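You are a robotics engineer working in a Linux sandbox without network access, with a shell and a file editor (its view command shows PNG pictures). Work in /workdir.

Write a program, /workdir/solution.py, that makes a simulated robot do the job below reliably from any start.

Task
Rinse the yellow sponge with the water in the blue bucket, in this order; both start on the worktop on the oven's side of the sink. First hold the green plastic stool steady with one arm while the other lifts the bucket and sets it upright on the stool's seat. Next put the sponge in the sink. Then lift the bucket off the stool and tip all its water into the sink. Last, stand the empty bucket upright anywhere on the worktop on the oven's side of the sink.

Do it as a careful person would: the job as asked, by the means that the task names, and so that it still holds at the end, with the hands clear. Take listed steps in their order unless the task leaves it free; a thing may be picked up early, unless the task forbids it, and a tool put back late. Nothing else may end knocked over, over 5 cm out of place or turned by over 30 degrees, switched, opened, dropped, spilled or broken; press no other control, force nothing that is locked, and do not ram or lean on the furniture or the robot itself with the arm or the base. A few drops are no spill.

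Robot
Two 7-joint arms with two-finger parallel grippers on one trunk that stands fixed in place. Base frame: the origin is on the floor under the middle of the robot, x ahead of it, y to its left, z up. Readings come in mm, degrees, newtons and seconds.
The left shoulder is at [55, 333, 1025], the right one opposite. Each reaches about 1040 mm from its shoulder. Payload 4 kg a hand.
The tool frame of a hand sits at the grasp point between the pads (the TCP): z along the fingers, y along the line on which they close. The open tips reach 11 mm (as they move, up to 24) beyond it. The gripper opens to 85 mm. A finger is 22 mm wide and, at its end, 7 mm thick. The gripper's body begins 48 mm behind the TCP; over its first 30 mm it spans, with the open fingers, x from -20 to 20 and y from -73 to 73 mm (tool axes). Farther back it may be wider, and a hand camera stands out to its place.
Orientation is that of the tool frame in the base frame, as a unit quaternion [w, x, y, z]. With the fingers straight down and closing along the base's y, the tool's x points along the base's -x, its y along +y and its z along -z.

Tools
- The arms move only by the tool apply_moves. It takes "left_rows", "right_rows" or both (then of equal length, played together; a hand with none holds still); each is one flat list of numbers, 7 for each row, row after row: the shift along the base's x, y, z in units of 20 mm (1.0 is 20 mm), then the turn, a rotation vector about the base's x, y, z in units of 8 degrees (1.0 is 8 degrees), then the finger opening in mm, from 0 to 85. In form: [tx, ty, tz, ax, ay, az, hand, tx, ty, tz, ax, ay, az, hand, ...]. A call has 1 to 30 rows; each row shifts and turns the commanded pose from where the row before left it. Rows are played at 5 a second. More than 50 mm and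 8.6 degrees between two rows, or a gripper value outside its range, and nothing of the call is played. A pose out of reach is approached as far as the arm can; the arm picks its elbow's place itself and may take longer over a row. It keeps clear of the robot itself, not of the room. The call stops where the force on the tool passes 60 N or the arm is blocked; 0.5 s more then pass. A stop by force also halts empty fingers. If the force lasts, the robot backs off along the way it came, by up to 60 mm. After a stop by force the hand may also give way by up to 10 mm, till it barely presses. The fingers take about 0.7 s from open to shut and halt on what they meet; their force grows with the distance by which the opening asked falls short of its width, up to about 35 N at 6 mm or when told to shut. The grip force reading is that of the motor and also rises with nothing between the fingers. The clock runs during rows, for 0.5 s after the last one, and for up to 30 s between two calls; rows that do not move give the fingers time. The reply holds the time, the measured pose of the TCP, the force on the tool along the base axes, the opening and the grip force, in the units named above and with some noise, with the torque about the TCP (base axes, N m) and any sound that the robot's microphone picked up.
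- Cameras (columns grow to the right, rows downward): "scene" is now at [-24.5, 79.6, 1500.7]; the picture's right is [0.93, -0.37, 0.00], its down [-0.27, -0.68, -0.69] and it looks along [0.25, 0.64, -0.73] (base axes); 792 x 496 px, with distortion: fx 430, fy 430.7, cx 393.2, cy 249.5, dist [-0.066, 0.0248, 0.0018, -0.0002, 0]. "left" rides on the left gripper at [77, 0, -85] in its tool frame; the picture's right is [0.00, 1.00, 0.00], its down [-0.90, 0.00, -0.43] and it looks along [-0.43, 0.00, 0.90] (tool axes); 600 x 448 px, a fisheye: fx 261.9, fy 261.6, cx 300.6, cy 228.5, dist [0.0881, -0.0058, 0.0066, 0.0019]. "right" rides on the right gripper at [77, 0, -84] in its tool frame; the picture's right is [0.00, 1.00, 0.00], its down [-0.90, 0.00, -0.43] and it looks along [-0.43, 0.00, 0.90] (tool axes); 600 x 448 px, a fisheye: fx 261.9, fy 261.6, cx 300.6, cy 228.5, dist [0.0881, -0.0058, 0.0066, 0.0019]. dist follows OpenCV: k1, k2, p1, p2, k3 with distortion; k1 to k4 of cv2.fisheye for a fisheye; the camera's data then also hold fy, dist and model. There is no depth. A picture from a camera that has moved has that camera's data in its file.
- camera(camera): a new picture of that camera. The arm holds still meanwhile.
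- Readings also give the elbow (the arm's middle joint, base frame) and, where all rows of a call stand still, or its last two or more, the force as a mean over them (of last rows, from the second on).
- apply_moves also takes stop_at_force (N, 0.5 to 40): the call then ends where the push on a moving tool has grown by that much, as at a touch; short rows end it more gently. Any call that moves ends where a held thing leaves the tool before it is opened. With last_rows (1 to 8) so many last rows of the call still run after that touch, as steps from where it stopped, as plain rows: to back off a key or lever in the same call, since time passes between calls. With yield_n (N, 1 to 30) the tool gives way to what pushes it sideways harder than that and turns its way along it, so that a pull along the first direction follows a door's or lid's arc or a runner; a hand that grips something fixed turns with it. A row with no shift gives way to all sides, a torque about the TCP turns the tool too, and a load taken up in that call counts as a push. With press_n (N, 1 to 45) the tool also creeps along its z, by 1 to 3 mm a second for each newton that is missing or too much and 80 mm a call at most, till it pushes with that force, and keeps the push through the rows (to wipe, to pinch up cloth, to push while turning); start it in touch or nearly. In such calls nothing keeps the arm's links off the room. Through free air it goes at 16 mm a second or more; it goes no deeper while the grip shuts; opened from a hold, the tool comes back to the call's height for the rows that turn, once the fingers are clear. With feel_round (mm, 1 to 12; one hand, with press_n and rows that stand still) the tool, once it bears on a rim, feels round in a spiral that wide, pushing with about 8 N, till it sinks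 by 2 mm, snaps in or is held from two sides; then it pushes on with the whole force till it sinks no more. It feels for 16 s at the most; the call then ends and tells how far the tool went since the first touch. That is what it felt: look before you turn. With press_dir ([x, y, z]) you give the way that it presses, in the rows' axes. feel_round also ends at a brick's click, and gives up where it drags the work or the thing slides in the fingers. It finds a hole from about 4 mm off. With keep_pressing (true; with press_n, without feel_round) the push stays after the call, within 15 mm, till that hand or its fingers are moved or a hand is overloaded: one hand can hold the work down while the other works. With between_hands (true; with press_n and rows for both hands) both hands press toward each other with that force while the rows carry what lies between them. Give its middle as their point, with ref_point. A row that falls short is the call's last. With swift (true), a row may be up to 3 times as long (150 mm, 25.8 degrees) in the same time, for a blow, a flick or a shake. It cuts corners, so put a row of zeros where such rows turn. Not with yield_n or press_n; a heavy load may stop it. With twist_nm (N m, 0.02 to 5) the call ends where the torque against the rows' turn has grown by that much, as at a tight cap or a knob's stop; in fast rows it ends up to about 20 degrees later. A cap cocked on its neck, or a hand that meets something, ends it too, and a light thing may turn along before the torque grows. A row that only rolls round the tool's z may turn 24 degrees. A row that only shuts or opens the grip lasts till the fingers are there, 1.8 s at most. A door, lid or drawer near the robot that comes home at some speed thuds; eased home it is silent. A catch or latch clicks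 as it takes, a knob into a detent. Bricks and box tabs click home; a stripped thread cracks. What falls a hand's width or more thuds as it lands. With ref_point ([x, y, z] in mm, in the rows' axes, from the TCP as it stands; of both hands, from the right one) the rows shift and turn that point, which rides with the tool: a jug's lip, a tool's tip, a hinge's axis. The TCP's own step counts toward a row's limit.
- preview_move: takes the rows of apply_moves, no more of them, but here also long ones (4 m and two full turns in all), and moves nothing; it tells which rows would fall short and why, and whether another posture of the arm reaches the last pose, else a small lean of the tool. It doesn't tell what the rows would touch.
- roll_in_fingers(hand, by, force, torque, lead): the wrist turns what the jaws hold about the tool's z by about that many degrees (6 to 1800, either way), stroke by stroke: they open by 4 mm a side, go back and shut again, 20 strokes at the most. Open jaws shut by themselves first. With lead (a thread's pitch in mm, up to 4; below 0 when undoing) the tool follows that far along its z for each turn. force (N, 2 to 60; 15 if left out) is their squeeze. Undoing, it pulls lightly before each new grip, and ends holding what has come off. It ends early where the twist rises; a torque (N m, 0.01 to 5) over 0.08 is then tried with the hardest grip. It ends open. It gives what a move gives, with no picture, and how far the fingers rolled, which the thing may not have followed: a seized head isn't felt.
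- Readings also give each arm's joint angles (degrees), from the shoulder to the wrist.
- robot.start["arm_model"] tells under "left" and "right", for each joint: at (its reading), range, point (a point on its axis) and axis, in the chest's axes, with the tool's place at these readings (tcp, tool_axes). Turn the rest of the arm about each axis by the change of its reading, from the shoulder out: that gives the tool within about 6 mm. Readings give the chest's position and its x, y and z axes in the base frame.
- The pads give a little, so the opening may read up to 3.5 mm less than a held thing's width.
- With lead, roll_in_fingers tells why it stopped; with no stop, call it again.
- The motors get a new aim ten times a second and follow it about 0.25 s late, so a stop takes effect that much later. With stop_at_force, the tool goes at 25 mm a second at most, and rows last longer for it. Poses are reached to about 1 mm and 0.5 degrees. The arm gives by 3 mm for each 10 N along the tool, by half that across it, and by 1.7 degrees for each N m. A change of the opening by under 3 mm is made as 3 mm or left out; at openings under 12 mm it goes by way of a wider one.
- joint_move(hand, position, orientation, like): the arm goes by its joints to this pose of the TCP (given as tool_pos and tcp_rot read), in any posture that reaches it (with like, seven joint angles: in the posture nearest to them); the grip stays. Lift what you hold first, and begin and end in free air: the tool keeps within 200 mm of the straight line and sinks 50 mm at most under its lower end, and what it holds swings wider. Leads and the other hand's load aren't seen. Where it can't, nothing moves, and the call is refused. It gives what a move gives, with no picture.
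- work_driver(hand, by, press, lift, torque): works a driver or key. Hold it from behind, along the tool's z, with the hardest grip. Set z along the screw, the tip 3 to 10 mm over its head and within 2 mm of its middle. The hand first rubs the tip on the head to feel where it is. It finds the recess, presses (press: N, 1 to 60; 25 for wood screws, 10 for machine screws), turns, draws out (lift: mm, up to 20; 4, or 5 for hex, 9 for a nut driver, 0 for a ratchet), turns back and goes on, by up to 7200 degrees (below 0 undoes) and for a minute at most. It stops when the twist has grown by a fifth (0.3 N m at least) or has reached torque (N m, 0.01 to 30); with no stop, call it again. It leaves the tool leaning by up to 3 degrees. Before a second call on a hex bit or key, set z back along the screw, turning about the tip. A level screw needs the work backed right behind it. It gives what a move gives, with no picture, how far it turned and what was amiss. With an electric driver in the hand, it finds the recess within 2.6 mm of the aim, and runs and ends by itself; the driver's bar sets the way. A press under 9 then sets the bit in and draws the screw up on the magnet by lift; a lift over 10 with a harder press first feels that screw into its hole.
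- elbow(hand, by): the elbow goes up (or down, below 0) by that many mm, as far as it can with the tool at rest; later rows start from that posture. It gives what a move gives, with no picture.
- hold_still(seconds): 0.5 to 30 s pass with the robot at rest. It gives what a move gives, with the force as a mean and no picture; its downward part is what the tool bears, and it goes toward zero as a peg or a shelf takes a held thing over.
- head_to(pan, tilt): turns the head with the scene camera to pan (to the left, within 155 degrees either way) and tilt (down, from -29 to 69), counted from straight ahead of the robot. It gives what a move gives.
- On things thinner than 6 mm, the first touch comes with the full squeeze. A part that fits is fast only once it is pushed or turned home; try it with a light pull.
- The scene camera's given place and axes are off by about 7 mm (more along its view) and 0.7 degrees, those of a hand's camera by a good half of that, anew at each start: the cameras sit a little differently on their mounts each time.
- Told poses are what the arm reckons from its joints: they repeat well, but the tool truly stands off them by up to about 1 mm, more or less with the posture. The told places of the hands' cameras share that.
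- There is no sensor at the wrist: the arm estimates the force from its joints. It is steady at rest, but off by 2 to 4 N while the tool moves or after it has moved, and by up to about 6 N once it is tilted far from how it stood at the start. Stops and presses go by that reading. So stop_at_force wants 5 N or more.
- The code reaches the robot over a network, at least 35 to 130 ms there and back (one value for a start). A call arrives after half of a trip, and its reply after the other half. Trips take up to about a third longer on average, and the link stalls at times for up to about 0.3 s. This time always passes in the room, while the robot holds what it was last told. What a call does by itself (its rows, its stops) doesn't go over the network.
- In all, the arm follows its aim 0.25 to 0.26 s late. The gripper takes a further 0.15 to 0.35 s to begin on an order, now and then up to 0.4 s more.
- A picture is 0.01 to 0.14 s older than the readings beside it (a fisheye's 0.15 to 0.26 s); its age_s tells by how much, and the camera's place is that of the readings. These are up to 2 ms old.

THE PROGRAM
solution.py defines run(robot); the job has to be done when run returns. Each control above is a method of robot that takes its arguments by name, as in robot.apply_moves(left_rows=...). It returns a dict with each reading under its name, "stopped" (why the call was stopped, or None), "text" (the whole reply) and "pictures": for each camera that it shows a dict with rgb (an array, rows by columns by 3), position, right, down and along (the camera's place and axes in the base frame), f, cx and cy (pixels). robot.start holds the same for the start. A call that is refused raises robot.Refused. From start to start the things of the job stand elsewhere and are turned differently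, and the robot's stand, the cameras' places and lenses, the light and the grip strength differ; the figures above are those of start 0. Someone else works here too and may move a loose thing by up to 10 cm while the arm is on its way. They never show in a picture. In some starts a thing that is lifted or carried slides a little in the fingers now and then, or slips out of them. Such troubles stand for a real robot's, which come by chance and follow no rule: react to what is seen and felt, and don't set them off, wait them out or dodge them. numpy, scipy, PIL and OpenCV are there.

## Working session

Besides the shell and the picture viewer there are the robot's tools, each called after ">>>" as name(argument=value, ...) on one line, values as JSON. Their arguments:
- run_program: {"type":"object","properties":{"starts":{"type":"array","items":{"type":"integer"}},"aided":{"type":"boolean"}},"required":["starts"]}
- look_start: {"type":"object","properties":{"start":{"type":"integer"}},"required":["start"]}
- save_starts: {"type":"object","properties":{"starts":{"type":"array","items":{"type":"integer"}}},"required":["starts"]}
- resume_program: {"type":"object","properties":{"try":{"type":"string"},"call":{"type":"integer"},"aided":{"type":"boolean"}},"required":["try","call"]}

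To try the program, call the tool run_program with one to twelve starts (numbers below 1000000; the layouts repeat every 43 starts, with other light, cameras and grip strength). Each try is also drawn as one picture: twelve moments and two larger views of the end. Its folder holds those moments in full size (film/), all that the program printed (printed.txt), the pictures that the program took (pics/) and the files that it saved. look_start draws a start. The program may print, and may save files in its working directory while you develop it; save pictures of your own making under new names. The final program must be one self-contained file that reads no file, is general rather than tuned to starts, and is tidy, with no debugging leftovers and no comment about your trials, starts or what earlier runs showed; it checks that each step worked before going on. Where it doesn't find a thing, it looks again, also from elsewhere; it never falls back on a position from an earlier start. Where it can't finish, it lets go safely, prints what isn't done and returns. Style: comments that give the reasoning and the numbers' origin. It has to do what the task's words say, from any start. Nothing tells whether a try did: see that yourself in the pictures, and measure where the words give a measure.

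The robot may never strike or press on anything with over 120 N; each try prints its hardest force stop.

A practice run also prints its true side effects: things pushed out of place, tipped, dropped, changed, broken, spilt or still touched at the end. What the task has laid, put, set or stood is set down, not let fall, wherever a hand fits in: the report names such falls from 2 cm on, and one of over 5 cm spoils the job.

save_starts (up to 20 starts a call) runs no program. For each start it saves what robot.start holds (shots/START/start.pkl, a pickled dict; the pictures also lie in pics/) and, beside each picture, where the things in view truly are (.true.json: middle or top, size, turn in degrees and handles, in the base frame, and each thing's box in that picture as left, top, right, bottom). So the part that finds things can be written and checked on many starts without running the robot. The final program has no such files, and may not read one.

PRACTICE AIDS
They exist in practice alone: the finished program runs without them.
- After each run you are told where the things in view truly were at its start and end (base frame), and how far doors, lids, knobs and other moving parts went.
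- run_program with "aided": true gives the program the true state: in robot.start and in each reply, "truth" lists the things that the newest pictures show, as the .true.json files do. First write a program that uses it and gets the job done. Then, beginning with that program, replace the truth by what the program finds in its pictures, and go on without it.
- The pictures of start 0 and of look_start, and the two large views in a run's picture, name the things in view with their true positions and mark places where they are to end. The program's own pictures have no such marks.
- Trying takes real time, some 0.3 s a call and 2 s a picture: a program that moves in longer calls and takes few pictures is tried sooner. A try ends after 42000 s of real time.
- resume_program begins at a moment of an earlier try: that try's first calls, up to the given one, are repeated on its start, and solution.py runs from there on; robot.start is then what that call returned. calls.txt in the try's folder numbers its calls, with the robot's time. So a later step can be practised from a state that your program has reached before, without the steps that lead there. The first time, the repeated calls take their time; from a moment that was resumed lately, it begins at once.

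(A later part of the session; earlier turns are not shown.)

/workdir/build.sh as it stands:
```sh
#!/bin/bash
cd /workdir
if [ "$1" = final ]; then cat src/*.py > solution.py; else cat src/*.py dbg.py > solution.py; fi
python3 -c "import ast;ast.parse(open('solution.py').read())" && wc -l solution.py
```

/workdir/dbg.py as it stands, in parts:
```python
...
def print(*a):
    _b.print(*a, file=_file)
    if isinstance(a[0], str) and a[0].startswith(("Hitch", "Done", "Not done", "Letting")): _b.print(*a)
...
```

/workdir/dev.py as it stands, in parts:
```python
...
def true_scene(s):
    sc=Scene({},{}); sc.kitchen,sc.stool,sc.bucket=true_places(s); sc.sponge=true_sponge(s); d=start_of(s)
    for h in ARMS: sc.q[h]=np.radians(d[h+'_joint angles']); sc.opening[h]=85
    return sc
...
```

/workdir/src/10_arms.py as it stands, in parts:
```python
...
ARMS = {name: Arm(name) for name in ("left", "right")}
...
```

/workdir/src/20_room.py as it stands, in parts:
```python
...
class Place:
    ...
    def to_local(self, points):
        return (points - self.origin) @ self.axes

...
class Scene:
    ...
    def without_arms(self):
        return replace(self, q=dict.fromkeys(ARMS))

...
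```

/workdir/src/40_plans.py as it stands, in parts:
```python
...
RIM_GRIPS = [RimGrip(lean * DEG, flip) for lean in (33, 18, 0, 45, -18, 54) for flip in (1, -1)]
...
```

```bash
cd /workdir && export OMP_NUM_THREADS=1; timeout 400 python3 t2.py 37 39 41; sleep 20; tail -22 v/p_even.txt; cat > t40.py <<'E'
from dev import *
import sys
for s in map(int,sys.argv[1:]):
    sc=true_scene(s); sc.bare_from=min(-610,sc.kitchen.to_local(sc.bucket.origin)[0]-140)
    for arm in ARMS.values():
        for k,g in enumerate(RIM_GRIPS):
            al=sc.without_arms()
            r=[max([x.score for f in (1,-1) for x in fam_(al,arm,g,f)],default=-99) for fam_ in (bucket_lifts,seat_landings,pours)]
            print(s,arm.name,k,np.round(r))
E
timeout 170 python3 t40.py 29
```

```text
37 B right press sc 22 ease -5 room 33 grip 1 rooms 40 0 sc 38 -5 17s
   shift [-86.  25.] left 34 33 right press sc 40 ease 33 room 37 grip 1 rooms 40 40 sc 38 34 59s
   pour left 23 grip 1 [39, 39, 40] [38, 30, 39] 25s [-70. -81.] | left sponge -5 [20, 40] miss 22 DRAG left 40 42 [-149.  -90.] left sponge 37 [40, 40] miss 7 1s
39 A right leg sc 66 ease 34 room 34 grip 0 rooms 39 40 sc 37 38 1s
   pour left 25 grip 0 [40, 40, 40] [39, 32, 39] 23s [-153.  -76.] | 
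41 C left leg sc 30 ease -18 room 18 grip 3 rooms 40 0 sc 38 -18 25s
   shift [ -32. -187.] right 30 30 left press sc 29 ease 26 room 40 grip 8 rooms 40 39 sc 38 26 132s
   pour right 25 grip 1 [38, 40, 40] [27, 36, 38] 4s [ -95. -105.] | right sponge 16 [40, 40] miss 72 1s
24 D right leg sc 67 ease 32 room 33 grip 1 rooms 40 40 sc 39 38 2s
   pour left 3 grip 1 [40, 12, 40] [39, 2, 40] 17s [-132.  -67.] | left sponge 28 [40, 40] miss 33 2s
26 A right leg sc 67 ease 37 room 37 grip 1 rooms 40 40 sc 38 38 2s
   pour left 26 grip 0 [40, 40, 40] [38, 32, 38] 4s [-79. -75.] | left sponge 15 [14, 40] miss 8 1s
28 C NO HOLD 2s
   relay [-494. -185.] 35 left leg sc 46 ease 4 room 26 grip 6 rooms 30 7 sc 14 4 42s
   pour right -5 grip 6 [8, 28, 40] [7, 18, 34] 17s [ 32. -93.] | right sponge 1 [20, 40] miss 63 DRAG right 40 15 [-119.   21.] right sponge 25 [40, 40] miss 59 2s
30 C NO HOLD 4s
   shift [-113.  -82.] right 34 34 left press sc 37 ease 28 room 40 grip 0 rooms 40 40 sc 39 28 72s
   pour right 28 grip 0 [40, 40, 40] [39, 33, 40] 2s [ 29. -90.] | right sponge -3 [20, 40] miss 13 DRAG right 34 14 [-107.  -97.] right sponge 30 [40, 40] miss 22 2s
32 A right leg sc 62 ease 25 room 32 grip 1 rooms 40 40 sc 39 25 5s
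   pour left 25 grip 1 [40, 40, 40] [38, 30, 39] 26s [-115. -107.] | 
34 A right leg sc 67 ease 35 room 36 grip 0 rooms 40 40 sc 39 38 1s
   pour left 25 grip 0 [40, 36, 40] [39, 28, 39] 22s [-60. -73.] | 
36 A right leg sc 63 ease 28 room 35 grip 0 rooms 40 32 sc 38 28 6s
   pour left 26 grip 0 [40, 40, 40] [30, 32, 38] 25s [-103.  -74.] | 
38 D right leg sc 62 ease 27 room 33 grip 1 rooms 40 40 sc 27 38 5s
   pour left 24 grip 0 [40, 36, 40] [33, 29, 38] 19s [-151.  -77.] | left sponge 21 [40, 40] miss 101 2s
40 A right leg sc 67 ease 35 room 36 grip 0 rooms 40 40 sc 39 39 1s
   pour left 28 grip 0 [40, 40, 40] [39, 32, 38] 2s [-140.  -77.] | 
42 D right leg sc 65 ease 33 room 33 grip 1 rooms 40 39 sc 39 35 2s
   pour left 14 grip 0 [39, 25, 40] [20, 16, 39] 16s [-139.  -77.] | DRAG left 16 13 [-143. -210.] left sponge 32 [40, 40] miss 36 1s
29 left 0 [-99.  39. -99.]
29 left 1 [-99.  39. -99.]
29 left 2 [-99.  39. -99.]
29 left 3 [-99.  39. -99.]
29 left 4 [-99.  38. -99.]
29 left 5 [-99.  39. -99.]
29 left 6 [-99.  39. -99.]
29 left 7 [-99.  39. -99.]
29 left 8 [-99.  39. -99.]
29 left 9 [-99.  39. -99.]
29 left 10 [-99.  40. -99.]
29 left 11 [-99.  39. -99.]
29 right 0 [-99.  40.  32.]
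29 right 1 [-99.  40.  37.]
29 right 2 [-99.  40.  16.]
29 right 3 [-99.  40.  34.]
29 right 4 [-99.  40.  35.]
29 right 5 [-99.  40.  33.]
29 right 6 [-13.  40.  31.]
29 right 7 [-12.  39.  36.]
29 right 8 [-99.  40.  36.]
29 right 9 [-99.  40.  26.]
29 right 10 [ 5. 40. 32.]
29 right 11 [39. 39. 34.]
```

```bash
cd /workdir
./build.sh; python3 -m pyflakes solution.py 2>/dev/null | head
```

```text
2274 solution.py
```

>>> run_program(starts=[141,143,154,155,162,163,165,168,169,153,157,130])

```text
start 141: the program ran to its end; ended at 366 s after 148 calls; force stops 0; side effects: none; picture: runs/031_start141/film.png
truly, at the start (base frame, mm): plastic stool middle [392.0, 209.0, 225.0], turned -154.0 degrees; bucket middle [166.0, 711.0, 1042.0], turned 22.0 degrees; green stool seat top [392.0, 209.0, 450.0], turned -154.0 degrees; sponge middle [296.0, 967.0, 926.0]; sink bowl inside top [672.0, 793.0, 740.0], turned 0.0 degrees; sink bowl middle [672.0, 794.0, 752.0], turned 0.0 degrees; left baking unit worktop top [44.0, 788.0, 910.0], turned 0.0 degrees; bucket handle middle [216.0, 588.0, 1148.0], turned to 93.0 degrees (shut 93.0, open -93.0)
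truly, at the end (base frame, mm): plastic stool middle [401.0, 209.0, 225.0], turned -155.0 degrees; bucket middle [260.0, 806.0, 1042.0], turned -69.0 degrees; green stool seat top [401.0, 209.0, 450.0], turned -155.0 degrees; sink bowl inside top [672.0, 793.0, 740.0], turned 0.0 degrees; sink bowl middle [672.0, 794.0, 752.0], turned 0.0 degrees; left baking unit worktop top [44.0, 788.0, 910.0], turned 0.0 degrees; bucket handle middle [136.0, 759.0, 1148.0], turned to 93.0 degrees (shut 93.0, open -93.0)
truly, parts that move: bucket handle turns from 93 (shut) to -93 (open) degrees: 93 at the start, 80.6 to 93 on the way, 93 at the end; tap spout turns from 0 (shut) to 60 (open) degrees: 0 at the start, 0 to 0 on the way, 0 at the end; left baking unit sink cupboard door turns from 0 (shut) to 94 (open) degrees: 0 at the start, 0 to 0 on the way, 0 at the end; kitchen scale tare button slides from 0 (shut) to 2 (open) mm: -0 at the start, -0 to -0 on the way, -0 at the end; top baking unit drawer slides from 0 (shut) to 475 (open) mm: 0 at the start, 0 to 0 on the way, 0 at the end; tap lever turns from 0 (shut) to 40 (open) degrees: -0 at the start, -0 to -0 on the way, -0 at the end; right baking unit sink cupboard door turns from 0 (shut) to 94 (open) degrees: 0 at the start, 0 to 0 on the way, 0 at the end
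Done.

start 143: the program ran to its end; ended at 538 s after 325 calls; force stops 0; side effects: bucket tipped; bucket on the floor; spilled 848 ml or g; something was spilt; picture: runs/031_start143/film.png
truly, at the start (base frame, mm): plastic stool middle [482.0, 108.0, 225.0], turned 128.0 degrees; bucket middle [342.0, 600.0, 1042.0], turned 94.0 degrees; green stool seat top [482.0, 108.0, 450.0], turned 128.0 degrees; sponge middle [323.0, 1027.0, 926.0]; sink bowl inside top [772.0, 793.0, 740.0], turned 0.0 degrees; sink bowl middle [772.0, 794.0, 752.0], turned 0.0 degrees; bucket handle middle [475.0, 608.0, 1148.0], turned to 93.0 degrees (shut 93.0, open -93.0); kitchen scale tare button middle [85.0, 574.0, 929.0], slid to -0.0 (shut 0.0, open 2.0)
truly, at the end (base frame, mm): plastic stool middle [477.0, 115.0, 225.0], turned 129.0 degrees; bucket middle [809.0, -398.0, 125.0], turned 0.0 degrees; green stool seat top [477.0, 115.0, 450.0], turned 129.0 degrees; sponge middle [323.0, 1027.0, 926.0]; sink bowl inside top [772.0, 793.0, 740.0], turned 0.0 degrees; sink bowl middle [772.0, 794.0, 752.0], turned 0.0 degrees; left baking unit worktop top [144.0, 788.0, 910.0], turned 0.0 degrees; kitchen scale tare button middle [85.0, 574.0, 929.0], slid to -0.0 (shut 0.0, open 2.0)
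truly, parts that move: bucket handle turns from 93 (shut) to -93 (open) degrees: 93 at the start, -86.9 to 93 on the way, -86.9 at the end; kitchen scale tare button slides from 0 (shut) to 2 (open) mm: -0 at the start, -0 to -0 on the way, -0 at the end; tap spout turns from 0 (shut) to 60 (open) degrees: 0 at the start, 0 to 0 on the way, 0 at the end; left baking unit sink cupboard door turns from 0 (shut) to 94 (open) degrees: 0 at the start, 0 to 0 on the way, 0 at the end; top baking unit drawer slides from 0 (shut) to 475 (open) mm: 0 at the start, 0 to 0 on the way, 0 at the end
Hitch: the bucket slides in the jaws.
Hitch: the bucket jammed or slipped out as it was rolled upright.
Hitch: the bucket was not found.
Hitch: the bucket was not found.
Not done: set the bucket on the held stool; put the sponge in the sink; tip the water into the sink and stand the bucket on the worktop; leave the stool where it stood.

start 154: the program ran to its end; ended at 364 s after 148 calls; force stops 0; side effects: none; picture: runs/031_start154/film.png
truly, at the start (base frame, mm): plastic stool middle [513.0, 29.0, 225.0], turned 103.0 degrees; bucket middle [213.0, 609.0, 1042.0], turned 81.0 degrees; green stool seat top [513.0, 29.0, 450.0], turned 103.0 degrees; sink bowl inside top [672.0, 793.0, 740.0], turned 0.0 degrees; sink bowl middle [672.0, 794.0, 752.0], turned 0.0 degrees; left baking unit worktop top [44.0, 788.0, 910.0], turned 0.0 degrees; bucket handle middle [344.0, 587.0, 1148.0], turned to 93.0 degrees (shut 93.0, open -93.0)
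truly, at the end (base frame, mm): plastic stool middle [522.0, 28.0, 225.0], turned 102.0 degrees; bucket middle [255.0, 738.0, 1042.0], turned 156.0 degrees; green stool seat top [522.0, 28.0, 450.0], turned 102.0 degrees; sink bowl inside top [672.0, 793.0, 740.0], turned 0.0 degrees; sink bowl middle [672.0, 794.0, 752.0], turned 0.0 degrees; left baking unit worktop top [44.0, 788.0, 910.0], turned 0.0 degrees; bucket handle middle [309.0, 859.0, 1148.0], turned to 93.0 degrees (shut 93.0, open -93.0)
truly, parts that move: bucket handle turns from 93 (shut) to -93 (open) degrees: 93 at the start, 84.7 to 93 on the way, 93 at the end; tap spout turns from 0 (shut) to 60 (open) degrees: 0 at the start, 0 to 0 on the way, 0 at the end; kitchen scale tare button slides from 0 (shut) to 2 (open) mm: -0 at the start, -0 to -0 on the way, -0 at the end; top baking unit drawer slides from 0 (shut) to 475 (open) mm: 0 at the start, 0 to 0 on the way, 0 at the end; tap lever turns from 0 (shut) to 40 (open) degrees: -0 at the start, -0 to -0 on the way, -0 at the end; left baking unit sink cupboard door turns from 0 (shut) to 94 (open) degrees: 0 at the start, 0 to 0 on the way, 0 at the end
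Done.

start 155: the program ran to its end; ended at 348 s after 151 calls; force stops 0; side effects: none; picture: runs/031_start155/film.png
truly, at the start (base frame, mm): plastic stool middle [484.0, 124.0, 225.0], turned -30.0 degrees; bucket middle [193.0, 615.0, 1042.0], turned 60.0 degrees; green stool seat top [484.0, 124.0, 450.0], turned -30.0 degrees; sponge middle [126.0, 1002.0, 926.0]; sink bowl inside top [622.0, 793.0, 740.0], turned 0.0 degrees; sink bowl middle [622.0, 794.0, 752.0], turned 0.0 degrees; left baking unit worktop top [-6.0, 788.0, 910.0], turned 0.0 degrees; bucket handle middle [308.0, 548.0, 1148.0], turned to 93.0 degrees (shut 93.0, open -93.0)
truly, at the end (base frame, mm): plastic stool middle [481.0, 125.0, 225.0], turned -28.0 degrees; bucket middle [172.0, 646.0, 1042.0], turned -90.0 degrees; green stool seat top [481.0, 125.0, 450.0], turned -28.0 degrees; sink bowl inside top [622.0, 793.0, 740.0], turned 0.0 degrees; sink bowl middle [622.0, 794.0, 752.0], turned 0.0 degrees; bucket handle middle [39.0, 646.0, 1148.0], turned to 93.0 degrees (shut 93.0, open -93.0)
truly, parts that move: bucket handle turns from 93 (shut) to -93 (open) degrees: 93 at the start, 88.2 to 93 on the way, 93 at the end; left baking unit sink cupboard door turns from 0 (shut) to 94 (open) degrees: 0 at the start, 0 to 0 on the way, 0 at the end; tap spout turns from 0 (shut) to 60 (open) degrees: 0 at the start, 0 to 0 on the way, 0 at the end; kitchen scale tare button slides from 0 (shut) to 2 (open) mm: -0 at the start, -0 to -0 on the way, -0 at the end; top baking unit drawer slides from 0 (shut) to 475 (open) mm: 0 at the start, 0 to 0 on the way, 0 at the end; second baking unit drawer slides from 0 (shut) to 475 (open) mm: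 0 at the start, 0 to 0 on the way, 0 at the end; tap lever turns from 0 (shut) to 40 (open) degrees: -0 at the start, -0 to -0 on the way, -0 at the end
Done.

start 162: the program ran to its end; ended at 366 s after 146 calls; force stops 0; side effects: none; picture: runs/031_start162/film.png
truly, at the start (base frame, mm): plastic stool middle [526.0, 131.0, 225.0], turned 149.0 degrees; bucket middle [237.0, 774.0, 1042.0], turned 77.0 degrees; green stool seat top [526.0, 131.0, 450.0], turned 149.0 degrees; sink bowl inside top [722.0, 843.0, 740.0], turned 0.0 degrees; sink bowl middle [722.0, 844.0, 752.0], turned 0.0 degrees; left baking unit worktop top [94.0, 838.0, 910.0], turned 0.0 degrees; bucket handle middle [367.0, 744.0, 1148.0], turned to 93.0 degrees (shut 93.0, open -93.0)
truly, at the end (base frame, mm): plastic stool middle [519.0, 131.0, 225.0], turned 152.0 degrees; bucket middle [312.0, 777.0, 1042.0], turned -97.0 degrees; green stool seat top [519.0, 131.0, 450.0], turned 152.0 degrees; sink bowl inside top [722.0, 843.0, 740.0], turned 0.0 degrees; sink bowl middle [722.0, 844.0, 752.0], turned 0.0 degrees; bucket handle middle [180.0, 794.0, 1148.0], turned to 93.0 degrees (shut 93.0, open -93.0)
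truly, parts that move: bucket handle turns from 93 (shut) to -93 (open) degrees: 93 at the start, 93 to 93 on the way, 93 at the end; left baking unit sink cupboard door turns from 0 (shut) to 94 (open) degrees: 0 at the start, 0 to 0 on the way, 0 at the end; tap spout turns from 0 (shut) to 60 (open) degrees: 0 at the start, 0 to 0 on the way, 0 at the end; tap lever turns from 0 (shut) to 40 (open) degrees: -0 at the start, -0 to -0 on the way, -0 at the end; top baking unit drawer slides from 0 (shut) to 475 (open) mm: 0 at the start, 0 to 0 on the way, 0 at the end; kitchen scale tare button slides from 0 (shut) to 2 (open) mm: -0 at the start, -0 to -0 on the way, -0 at the end
Done.

start 163: the program ran to its end; ended at 440 s after 182 calls; force stops 0; side effects: none; picture: runs/031_start163/film.png
truly, at the start (base frame, mm): plastic stool middle [565.0, 38.0, 225.0], turned 94.0 degrees; bucket middle [272.0, 642.0, 1042.0], turned -168.0 degrees; green stool seat top [565.0, 38.0, 450.0], turned 94.0 degrees; sink bowl inside top [672.0, 793.0, 740.0], turned 0.0 degrees; sink bowl middle [672.0, 794.0, 752.0], turned 0.0 degrees; left baking unit worktop top [44.0, 788.0, 910.0], turned 0.0 degrees
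truly, at the end (base frame, mm): plastic stool middle [565.0, 34.0, 225.0], turned 93.0 degrees; bucket middle [236.0, 700.0, 1042.0], turned -81.0 degrees; green stool seat top [565.0, 34.0, 450.0], turned 93.0 degrees; sink bowl inside top [672.0, 793.0, 740.0], turned 0.0 degrees; sink bowl middle [672.0, 794.0, 752.0], turned 0.0 degrees; left baking unit worktop top [44.0, 788.0, 910.0], turned 0.0 degrees; bucket handle middle [105.0, 681.0, 1148.0], turned to 93.0 degrees (shut 93.0, open -93.0)
truly, parts that move: bucket handle turns from 93 (shut) to -93 (open) degrees: 93 at the start, 81.3 to 93 on the way, 93 at the end; tap spout turns from 0 (shut) to 60 (open) degrees: 0 at the start, 0 to 0 on the way, 0 at the end; tap lever turns from 0 (shut) to 40 (open) degrees: -0 at the start, -0 to -0 on the way, -0 at the end; top baking unit drawer slides from 0 (shut) to 475 (open) mm: 0 at the start, 0 to 0 on the way, 0 at the end; second baking unit drawer slides from 0 (shut) to 475 (open) mm: 0 at the start, 0 to 0 on the way, 0 at the end; left baking unit sink cupboard door turns from 0 (shut) to 94 (open) degrees: 0 at the start, 0 to 0 on the way, 0 at the end; right baking unit sink cupboard door turns from 0 (shut) to 94 (open) degrees: 0 at the start, 0 to 0 on the way, 0 at the end; dial turns from 0 (shut) to 355 (open) degrees: 0 at the start, 0 to 0 on the way, 0 at the end
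Done.

start 165: the program ran to its end; ended at 397 s after 160 calls; force stops 0; side effects: none; picture: runs/031_start165/film.png
truly, at the start (base frame, mm): plastic stool middle [605.0, 257.0, 225.0], turned 30.0 degrees; bucket middle [171.0, 706.0, 1042.0], turned -104.0 degrees; green stool seat top [605.0, 257.0, 450.0], turned 30.0 degrees; sink bowl inside top [622.0, 793.0, 740.0], turned 0.0 degrees; sink bowl middle [622.0, 794.0, 752.0], turned 0.0 degrees; left baking unit worktop top [-6.0, 788.0, 910.0], turned 0.0 degrees; bucket handle middle [43.0, 739.0, 1148.0], turned to 93.0 degrees (shut 93.0, open -93.0)
truly, at the end (base frame, mm): plastic stool middle [599.0, 259.0, 225.0], turned 32.0 degrees; bucket middle [204.0, 728.0, 1042.0], turned -161.0 degrees; green stool seat top [599.0, 259.0, 450.0], turned 32.0 degrees; sink bowl inside top [622.0, 793.0, 740.0], turned 0.0 degrees; sink bowl middle [622.0, 794.0, 752.0], turned 0.0 degrees; bucket handle middle [161.0, 854.0, 1148.0], turned to 93.0 degrees (shut 93.0, open -93.0)
truly, parts that move: bucket handle turns from 93 (shut) to -93 (open) degrees: 93 at the start, 93 to 93 on the way, 93 at the end; tap spout turns from 0 (shut) to 60 (open) degrees: 0 at the start, 0 to 0 on the way, 0 at the end; left baking unit sink cupboard door turns from 0 (shut) to 94 (open) degrees: 0 at the start, 0 to 0 on the way, 0 at the end; right baking unit sink cupboard door turns from 0 (shut) to 94 (open) degrees: 0 at the start, 0 to 0 on the way, 0 at the end; kitchen scale tare button slides from 0 (shut) to 2 (open) mm: -0 at the start, -0 to -0 on the way, -0 at the end; top baking unit drawer slides from 0 (shut) to 475 (open) mm: 0 at the start, 0 to 0 on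 the way, 0 at the end; tap lever turns from 0 (shut) to 40 (open) degrees: -0 at the start, -0 to -0 on the way, -0 at the end; dial turns from 0 (shut) to 355 (open) degrees: 0 at the start, 0 to 0 on the way, 0 at the end
Done.

start 168: the program ran to its end; ended at 334 s after 144 calls; force stops 0; side effects: none; picture: runs/031_start168/film.png
truly, at the start (base frame, mm): plastic stool middle [397.0, 177.0, 225.0], turned -148.0 degrees; bucket middle [208.0, 758.0, 1042.0], turned 178.0 degrees; green stool seat top [397.0, 177.0, 450.0], turned -148.0 degrees; sink bowl inside top [672.0, 843.0, 740.0], turned 0.0 degrees; sink bowl middle [672.0, 844.0, 752.0], turned 0.0 degrees; left baking unit worktop top [44.0, 838.0, 910.0], turned 0.0 degrees
truly, at the end (base frame, mm): plastic stool middle [401.0, 176.0, 225.0], turned -151.0 degrees; bucket middle [259.0, 755.0, 1042.0], turned -169.0 degrees; green stool seat top [401.0, 176.0, 450.0], turned -151.0 degrees; sink bowl inside top [672.0, 843.0, 740.0], turned 0.0 degrees; sink bowl middle [672.0, 844.0, 752.0], turned 0.0 degrees; left baking unit worktop top [44.0, 838.0, 910.0], turned 0.0 degrees; bucket handle middle [234.0, 885.0, 1148.0], turned to 93.0 degrees (shut 93.0, open -93.0)
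truly, parts that move: bucket handle turns from 93 (shut) to -93 (open) degrees: 93 at the start, 93 to 93 on the way, 93 at the end; left baking unit sink cupboard door turns from 0 (shut) to 94 (open) degrees: 0 at the start, 0 to 0 on the way, 0 at the end; kitchen scale tare button slides from 0 (shut) to 2 (open) mm: -0 at the start, -0 to -0 on the way, -0 at the end; top baking unit drawer slides from 0 (shut) to 475 (open) mm: 0 at the start, 0 to 0 on the way, 0 at the end; second baking unit drawer slides from 0 (shut) to 475 (open) mm: 0 at the start, 0 to 0 on the way, 0 at the end; tap spout turns from 0 (shut) to 60 (open) degrees: 0 at the start, 0 to 0 on the way, 0 at the end
Done.

start 169: the program ran to its end; ended at 471 s after 183 calls; force stops 0; side effects: none; picture: runs/031_start169/film.png
truly, at the start (base frame, mm): plastic stool middle [509.0, 295.0, 225.0], turned 160.0 degrees; bucket middle [284.0, 670.0, 1042.0], turned -90.0 degrees; green stool seat top [509.0, 295.0, 450.0], turned 160.0 degrees; sponge middle [258.0, 915.0, 926.0]; sink bowl inside top [672.0, 793.0, 740.0], turned 0.0 degrees; sink bowl middle [672.0, 794.0, 752.0], turned 0.0 degrees; left baking unit worktop top [44.0, 788.0, 910.0], turned 0.0 degrees; bucket handle middle [152.0, 670.0, 1148.0], turned to 93.0 degrees (shut 93.0, open -93.0)
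truly, at the end (base frame, mm): plastic stool middle [515.0, 288.0, 225.0], turned 158.0 degrees; bucket middle [245.0, 691.0, 1042.0], turned -137.0 degrees; green stool seat top [515.0, 288.0, 450.0], turned 158.0 degrees; sink bowl inside top [672.0, 793.0, 740.0], turned 0.0 degrees; sink bowl middle [672.0, 794.0, 752.0], turned 0.0 degrees; left baking unit worktop top [44.0, 788.0, 910.0], turned 0.0 degrees; bucket handle middle [154.0, 787.0, 1148.0], turned to 93.0 degrees (shut 93.0, open -93.0); left baking unit sink cupboard door middle [478.0, 527.0, 443.0], turned to 0.0 degrees (shut 0.0, open 94.0)
truly, parts that move: bucket handle turns from 93 (shut) to -93 (open) degrees: 93 at the start, 82.6 to 93 on the way, 93 at the end; tap spout turns from 0 (shut) to 60 (open) degrees: 0 at the start, 0 to 0 on the way, 0 at the end; left baking unit sink cupboard door turns from 0 (shut) to 94 (open) degrees: 0 at the start, 0 to 0 on the way, 0 at the end; right baking unit sink cupboard door turns from 0 (shut) to 94 (open) degrees: 0 at the start, 0 to 0 on the way, 0 at the end; kitchen scale tare button slides from 0 (shut) to 2 (open) mm: -0 at the start, -0 to -0 on the way, -0 at the end; top baking unit drawer slides from 0 (shut) to 475 (open) mm: 0 at the start, 0 to 0 on the way, 0 at the end; second baking unit drawer slides from 0 (shut) to 475 (open) mm: 0 at the start, 0 to 0 on the way, 0 at the end
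Hitch: the bucket slides in the jaws.
Done.

start 153: the program ran to its end; ended at 345 s after 151 calls; force stops 0; side effects: none; picture: runs/031_start153/film.png
truly, at the start (base frame, mm): plastic stool middle [441.0, -120.0, 225.0], turned -94.0 degrees; bucket middle [581.0, 513.0, 1042.0], turned -50.0 degrees; green stool seat top [441.0, -120.0, 450.0], turned -94.0 degrees; sink bowl inside top [965.0, 156.0, 740.0], turned -45.0 degrees; sink bowl middle [966.0, 157.0, 752.0], turned -45.0 degrees; left baking unit worktop top [517.0, 597.0, 910.0], turned -45.0 degrees; bucket handle middle [480.0, 426.0, 1148.0], turned to 93.0 degrees (shut 93.0, open -93.0); kitchen scale tare button middle [308.0, 583.0, 929.0], slid to -0.0 (shut 0.0, open 2.0); kitchen scale middle [330.0, 683.0, 919.0], turned -45.0 degrees
truly, at the end (base frame, mm): plastic stool middle [437.0, -121.0, 225.0], turned -96.0 degrees; bucket middle [663.0, 489.0, 1042.0], turned -48.0 degrees; green stool seat top [437.0, -121.0, 450.0], turned -96.0 degrees; sink bowl inside top [965.0, 156.0, 740.0], turned -45.0 degrees; sink bowl middle [966.0, 157.0, 752.0], turned -45.0 degrees; left baking unit worktop top [517.0, 597.0, 910.0], turned -45.0 degrees; bucket handle middle [566.0, 399.0, 1148.0], turned to 93.0 degrees (shut 93.0, open -93.0)
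truly, parts that move: bucket handle turns from 93 (shut) to -93 (open) degrees: 93 at the start, 89.8 to 93 on the way, 93 at the end; kitchen scale tare button slides from 0 (shut) to 2 (open) mm: -0 at the start, -0 to -0 on the way, -0 at the end; left baking unit sink cupboard door turns from 0 (shut) to 94 (open) degrees: 0 at the start, 0 to 0 on the way, 0 at the end; top baking unit drawer slides from 0 (shut) to 475 (open) mm: 0 at the start, 0 to 0 on the way, 0 at the end; tap spout turns from 0 (shut) to 60 (open) degrees: 0 at the start, 0 to 0 on the way, 0 at the end; second baking unit drawer slides from 0 (shut) to 475 (open) mm: 0 at the start, 0 to 0 on the way, 0 at the end; tap lever turns from 0 (shut) to 40 (open) degrees: -0 at the start, -0 to -0 on the way, -0 at the end
Done.

start 157: the program ran to its end; ended at 513 s after 195 calls; force stops 0; side effects: none; picture: runs/031_start157/film.png
truly, at the start (base frame, mm): plastic stool middle [316.0, -356.0, 225.0], turned -130.0 degrees; bucket middle [739.0, 205.0, 1042.0], turned 176.0 degrees; green stool seat top [316.0, -356.0, 450.0], turned -130.0 degrees; sponge middle [1007.0, -43.0, 926.0]; sink bowl middle [895.0, -372.0, 752.0], turned -90.0 degrees
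truly, at the end (base frame, mm): plastic stool middle [323.0, -360.0, 225.0], turned -128.0 degrees; bucket middle [727.0, 34.0, 1042.0], turned 175.0 degrees; sink bowl middle [895.0, -372.0, 752.0], turned -90.0 degrees; left baking unit worktop top [888.0, 257.0, 910.0], turned -90.0 degrees; bucket handle middle [739.0, 166.0, 1148.0], turned to 93.0 degrees (shut 93.0, open -93.0); tap spout middle [1050.0, -372.0, 1182.0], turned to 0.0 degrees (shut 0.0, open 60.0)
truly, parts that move: bucket handle turns from 93 (shut) to -93 (open) degrees: 93 at the start, 84.3 to 93 on the way, 93 at the end; kitchen scale tare button slides from 0 (shut) to 2 (open) mm: -0 at the start, -0 to -0 on the way, -0 at the end; left baking unit sink cupboard door turns from 0 (shut) to 94 (open) degrees: 0 at the start, 0 to 0 on the way, 0 at the end; right baking unit sink cupboard door turns from 0 (shut) to 94 (open) degrees: 0 at the start, 0 to 0 on the way, 0 at the end; tap spout turns from 0 (shut) to 60 (open) degrees: 0 at the start, 0 to 0 on the way, 0 at the end; tap lever turns from 0 (shut) to 40 (open) degrees: -0 at the start, -0 to -0 on the way, -0 at the end; top baking unit drawer slides from 0 (shut) to 475 (open) mm: 0 at the start, 0 to 0 on the way, 0 at the end; dial turns from 0 (shut) to 355 (open) degrees: 0 at the start, 0 to 0 on the way, 0 at the end
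Done.

start 130: the program ran to its end; ended at 503 s after 191 calls; force stops 0; side effects: none; picture: runs/031_start130/film.png
truly, at the start (base frame, mm): plastic stool middle [14.0, 598.0, 225.0], turned -168.0 degrees; bucket middle [458.0, 624.0, 1042.0], turned 99.0 degrees; green stool seat top [14.0, 598.0, 450.0], turned -168.0 degrees; sponge middle [796.0, 634.0, 926.0]; sink bowl inside top [543.0, 178.0, 740.0], turned -90.0 degrees; sink bowl middle [545.0, 178.0, 752.0], turned -90.0 degrees; tap spout middle [700.0, 178.0, 1182.0], turned to 0.0 degrees (shut 0.0, open 60.0); bucket handle middle [589.0, 644.0, 1148.0], turned to 93.0 degrees (shut 93.0, open -93.0); tap lever middle [778.0, 118.0, 982.0], turned to -0.0 degrees (shut 0.0, open 40.0)
truly, at the end (base frame, mm): plastic stool middle [13.0, 603.0, 225.0], turned -169.0 degrees; bucket middle [481.0, 656.0, 1042.0], turned 173.0 degrees; green stool seat top [13.0, 603.0, 450.0], turned -169.0 degrees; sink bowl inside top [543.0, 178.0, 740.0], turned -90.0 degrees; sink bowl middle [545.0, 178.0, 752.0], turned -90.0 degrees; bucket handle middle [496.0, 788.0, 1148.0], turned to 93.0 degrees (shut 93.0, open -93.0)
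truly, parts that move: tap spout turns from 0 (shut) to 60 (open) degrees: 0 at the start, 0 to 0 on the way, 0 at the end; bucket handle turns from 93 (shut) to -93 (open) degrees: 93 at the start, 76.3 to 93 on the way, 93 at the end; tap lever turns from 0 (shut) to 40 (open) degrees: -0 at the start, -0 to -0 on the way, -0 at the end; kitchen scale tare button slides from 0 (shut) to 2 (open) mm: -0 at the start, -0 to -0 on the way, -0 at the end; top baking unit drawer slides from 0 (shut) to 475 (open) mm: 0 at the start, 0 to 0 on the way, 0 at the end; second baking unit drawer slides from 0 (shut) to 475 (open) mm: 0 at the start, 0 to 0 on the way, 0 at the end; left baking unit sink cupboard door turns from 0 (shut) to 94 (open) degrees: 0 at the start, 0 to 0 on the way, 0 at the end
Done.
```

```bash
cd /workdir; cut -c1-200 runs/031_start143/log.txt | head -90
```

```text
   #0 sight bucket hand True [343, 598] y0 910.0 [h265 seen 781 stray 0.00 firm 137] [h265 seen 293 stray 0.00 firm 67]
   #0 sight stool hand True [484, 100] y37 0.0 [h450 seen 697 stray 0.00 firm 106] [h450 seen 793 stray 0.00 firm 144] [h450 seen 852 stray 0.00 firm 163]
   kitchen [774, 789] -0.2 None
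   bucket [343, 598] y0 stool [484, 100] y37
   #3 sight bucket hand True [337, 597] y0 910.0 [h265 seen 788 stray 0.00 firm 246]
   kitchen [771, 792] -0.0 None
   heading 5 lead 7.0
  13.7 #3 measured bucket [337, 597] y5
   #8 sight stool hand True [482, 112] y37 0.0 [h450 seen 1159 stray 0.00 firm 126]
  24.7 #8 measured stool [482, 112] y37
   PLAN hold 2s ('right', 'leg', 28, 'ease 27', 'left sc 35 rooms [40, 40] scores [40, 39] grip 1')
      REFUSED joint_move it found no way there; nothing moved
  37.8 #10  STRAYED want [-128, -40, -56, 108, 4, -48, 84] F [-0.2, -2.0, -0.6] w 85.1 q [-122, -34, -58, 108, 1, -48, 96]
  37.8 #10  NOT AT off [96, -437, 1204] 118.3 deg T [-0.04, 0.02, 0.46] stopped None | clock: 37.8 F [-0.2, -2.0, -0.6] w 85.1 q [-122, -34, -58, 108, 1, -48, 96]
  43.7 #12  STRAYED want [-133, -104, -155, 115, -1, -64, 165] F [-1.7, -0.8, -0.5] w 85.1 q [-127, -107, -150, 115, 0, -63, 155]
  43.7 #12  NOT AT off [56, -96, 62] 23.4 deg T [0.08, -0.21, -0.04] stopped None | clock: 43.7 F [-1.7, -0.8, -0.5] w 85.1 q [-127, -107, -150, 115, 0, -63, 155]
  45.6 #13  STRAYED want [-143, -116, -169, 104, 4, -84, 169] F [-0.9, 1.4, 1.4] w 85.1 q [-134, -117, -164, 104, 0, -83, 159]
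   #16 recheck stool [482, 112] y37 [h450 seen 1084 stray 0.00 firm 102]
  53.5 #17  reach 2 14 free off [0, 0, 0] F [-0.9, 0.5, -0.2] w 85.1 q [-128, -123, -157, 81, -4, -63, 148]
  55.8 #18  grip 0 F [-2.2, -0.8, -0.4] w 54.1 q [-127, -124, -157, 81, -6, -63, 150]
  55.8 #18 == hold_stool
   #25 recheck bucket [339, 598] y5 [h265 seen 671 stray 0.00 firm 97]
  73.2 #26  reach 0  free off [1, -1, -1] F [3.6, 2.0, 1.5] w 60.5 q [-99, -8, -14, 89, -26, 75, 34]
  77.1 #27  reach 1 14 free off [0, 0, 0] F [0.8, 3.1, 1.2] w 60.5 q [-96, -9, -14, 105, -28, 61, 38]
  79.3 #28  grip 0 F [3.6, 0.6, 2.9] w 9.3 q [-96, -8, -14, 104, -28, 61, 38]
  81.2 #29  reach 2  free off [0, 0, -1] F [1.5, 2.9, -4.2] w 9.9 q [-98, -17, -34, 99, -11, 62, 17]
  83.0 #30  reach 3  free off [-1, 1, 1] F [2.9, 3.0, 2.7] w 9.9 q [-110, -23, -60, 90, 2, 68, 2]
  84.4 #31  reach 4  free off [-1, 0, -1] F [2.0, 3.2, -14.8] w 7.7 q [-113, -21, -63, 79, 5, 77, 4]
  85.6 #32  weight 11.7 F [2.3, 2.7, -11.7] w 7.7 q [-112, -21, -63, 79, 4, 77, 4]
  86.9 #33  reach 3 7 TOUCH off [0, 0, 45] F [2.9, 0.7, -13.6] w 7.7 q [-112, -21, -61, 81, 3, 76, 4]
  87.7 #34  reach 4  free off [0, 0, -1] F [3.0, 2.4, -11.7] w 7.7 q [-113, -21, -63, 79, 3, 77, 3]
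Hitch: the bucket slides in the jaws.
  88.8 #35  weight 11.2 F [2.3, 2.8, -11.2] w 7.7 q [-113, -21, -62, 79, 3, 77, 3]
   carry route 2 stops, rooms min [97, 58, 65] ends [97, 58, 74] [169, 59, 75] 0s
  93.5 #37  weight 12.0 F [3.7, 2.1, -12.0] w 7.7 q [-82, 13, -50, 66, 38, 78, -7]
  96.1 #38  reach 3 7 TOUCH off [0, 0, 9] F [2.9, 1.9, -8.6] w 7.7 q [-84, 11, -48, 74, 38, 71, -10]
  97.7 #39  reach 3 18 free off [-21, 16, 10] F [3.6, 1.1, -12.3] w 7.7 q [-88, 11, -48, 74, 34, 69, -6]
 101.2 #40  reach 2 18 TOUCH off [9, -9, 27] F [2.9, 2.0, -4.7] w 7.7 q [-102, 13, -47, 72, 17, 64, 9]
 102.4 #41  weight 6.7 F [3.0, 1.6, -6.7] w 7.7 q [-102, 13, -47, 72, 18, 64, 9]
 105.4 #43  reach 2 18 free off [-28, 22, 16] F [1.4, 3.8, 3.6] w 8.0 q [-108, 17, -47, 69, 11, 65, 16]
 109.1 #44  reach 1 18 free off [0, 0, 12] F [1.3, 2.9, -2.2] w 9.0 q [-118, 28, -50, 68, 1, 65, 24]
 110.5 #45  reach 1 14 TOUCH off [1, -1, 7] F [2.4, 2.4, -4.4] w 9.0 q [-118, 28, -50, 69, 1, 64, 24]
 111.9 #46  reach 1 14 TOUCH off [1, -1, 8] F [3.7, 0.7, -4.6] w 9.0 q [-118, 27, -49, 70, 1, 64, 24]
 116.7 #48  reach 0  free off [0, 0, -3] F [2.5, 2.0, -0.1] w 60.5 q [-113, 28, -47, 52, 2, 78, 22]
 118.5 #49 == set_bucket_down
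 122.5 #51  reach 0  free off [1, 0, 0] F [-0.8, 0.0, -0.8] w 85.1 q [-123, -120, -158, 104, -5, -82, 145]
 122.5 #51 == let_go
   #54 sight bucket hand True [293, 816] y140 910.0 [h265 seen 712 stray 0.00 firm 238]
   kitchen [771, 793] -0.0 None
   heading 0 lead 7.7
 126.0 #54 measured bucket [293, 816] y0
   #59 sight stool hand True [482, 115] y38 0.0 [h450 seen 1129 stray 0.00 firm 133]
 137.6 #59 measured stool [482, 115] y38
   PLAN hold 2s ('right', 'leg', 30, 'ease 28', 'left sc 36 rooms [40, 40] scores [40, 39] grip 1')
   #69 recheck stool [483, 115] y38 [h450 seen 1174 stray 0.00 firm 139]
 170.2 #70  reach 2 14 free off [-1, 0, 0] F [-0.3, 0.9, 0.5] w 85.1 q [12, 122, -15, 81, 15, -61, -153]
 172.0 #71  grip 0 F [0.8, 0.6, -0.6] w 52.5 q [12, 122, -15, 81, 14, -62, -152]
 172.0 #71 == hold_stool
   #77 recheck bucket [294, 817] y0 [h265 seen 630 stray 0.00 firm 85]
 186.9 #78  reach 0  free off [0, 0, 0] F [1.8, 3.2, 0.5] w 60.5 q [-86, 10, 2, 70, -17, 70, 18]
 190.8 #79  reach 1 14 free off [0, 0, 0] F [1.4, 1.2, 0.1] w 60.5 q [-85, 10, 2, 86, -19, 54, 22]
 192.8 #80  grip 0 F [6.8, 3.0, 0.2] w 9.3 q [-85, 10, 2, 86, -19, 56, 22]
 194.6 #81  reach 2  free off [0, 1, 0] F [5.2, 4.6, -1.8] w 10.9 q [-67, 7, 0, 80, 9, 60, -3]
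 196.4 #82  reach 3  free off [-1, -1, 6] F [2.9, 4.5, 4.5] w 10.9 q [-50, 13, -7, 71, 36, 75, -22]
 197.9 #83  reach 4  free off [1, 0, -6] F [1.8, 0.7, -11.6] w 8.0 q [-49, 15, -7, 59, 35, 84, -16]
 199.1 #84  weight 11.4 F [3.6, 2.7, -11.4] w 7.7 q [-49, 15, -6, 59, 35, 84, -16]
 201.2 #85  reach 3 7 free off [-1, 0, 26] F [2.1, 1.8, -13.6] w 8.0 q [-50, 13, -6, 65, 34, 79, -18]
 202.2 #86  reach 4  free off [0, 0, 0] F [2.8, 3.9, -11.8] w 8.0 q [-49, 15, -6, 59, 34, 84, -16]
 202.2 #86 == lift_bucket
   carry route 6 stops, rooms min [140, 59, 40] ends [169, 59, 74] [140, 62, 55] 0s
 219.3 #92  weight 11.0 F [1.5, 2.3, -11.0] w 7.7 q [-19, 52, -32, 95, -13, 57, 162]
 221.0 #93  reach 3 7 TOUCH off [0, 0, 27] F [3.4, 1.1, -12.2] w 7.7 q [-21, 56, -35, 95, -8, 54, 160]
 224.6 #94  reach 3 18 free off [35, -66, 27] F [3.0, 2.2, -11.2] w 8.0 q [-13, 59, -36, 86, -9, 56, 153]
 226.6 #95  reach 2 18 TOUCH off [0, 0, 56] F [-0.5, 3.1, -7.7] w 8.0 q [-7, 60, -34, 80, -8, 60, 148]
 227.7 #96  weight 10.4 F [-0.1, 2.6, -10.4] w 8.0 q [-8, 60, -34, 80, -8, 60, 148]
 230.9 #98  reach 2 18 TOUCH off [21, -38, 55] F [2.9, 1.8, -6.5] w 8.0 q [0, 63, -32, 69, -7, 67, 141]
 232.1 #99  weight 10.6 F [1.3, 4.0, -10.6] w 8.0 q [0, 63, -32, 69, -7, 67, 141]
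 234.7 #101  reach 2 18 TOUCH off [36, -66, 53] F [0.9, 2.1, -9.7] w 8.0 q [5, 66, -30, 60, -6, 72, 137]
 235.9 #102  weight 10.4 F [0.7, 2.4, -10.4] w 8.0 q [5, 66, -30, 60, -6, 72, 137]
 238.4 #104  reach 2 18 TOUCH off [48, -88, 52] F [1.4, 3.1, -6.8] w 8.0 q [9, 69, -29, 52, -6, 77, 134]
 239.6 #105  weight 8.3 F [2.6, 2.7, -8.3] w 8.0 q [9, 69, -29, 52, -6, 77, 134]
 242.0 #107  reach 2 18 TOUCH off [55, -101, 53] F [2.8, 2.2, -6.5] w 8.3 q [11, 70, -29, 48, -5, 79, 132]
 243.2 #108  weight 9.9 F [2.8, 0.2, -9.9] w 8.0 q [11, 70, -29, 47, -5, 80, 132]
 245.8 #110  reach 2 18 TOUCH off [59, -107, 54] F [1.8, 1.7, -10.7] w 8.3 q [12, 71, -29, 46, -5, 80, 131]
 247.0 #111  weight 8.2 F [2.8, 0.7, -8.2] w 8.3 q [12, 71, -29, 46, -5, 80, 132]
 249.6 #113  reach 2 18 TOUCH off [61, -113, 55] F [1.7, 0.1, -8.4] w 9.0 q [12, 71, -29, 44, -5, 81, 131]
Hitch: the bucket jammed or slipped out as it was rolled upright.
 250.8 #114  weight 11.9 F [3.0, 1.8, -11.9] w 8.3 q [12, 72, -29, 44, -5, 81, 131]
   carry route 4 stops, rooms min [136, 58, 11] ends [152, 58, 11] [136, 62, 74] 0s
 256.9 #118  weight 11.6 F [2.7, 1.5, -11.6] w 8.0 q [-20, 54, -35, 92, -7, 60, 160]
```

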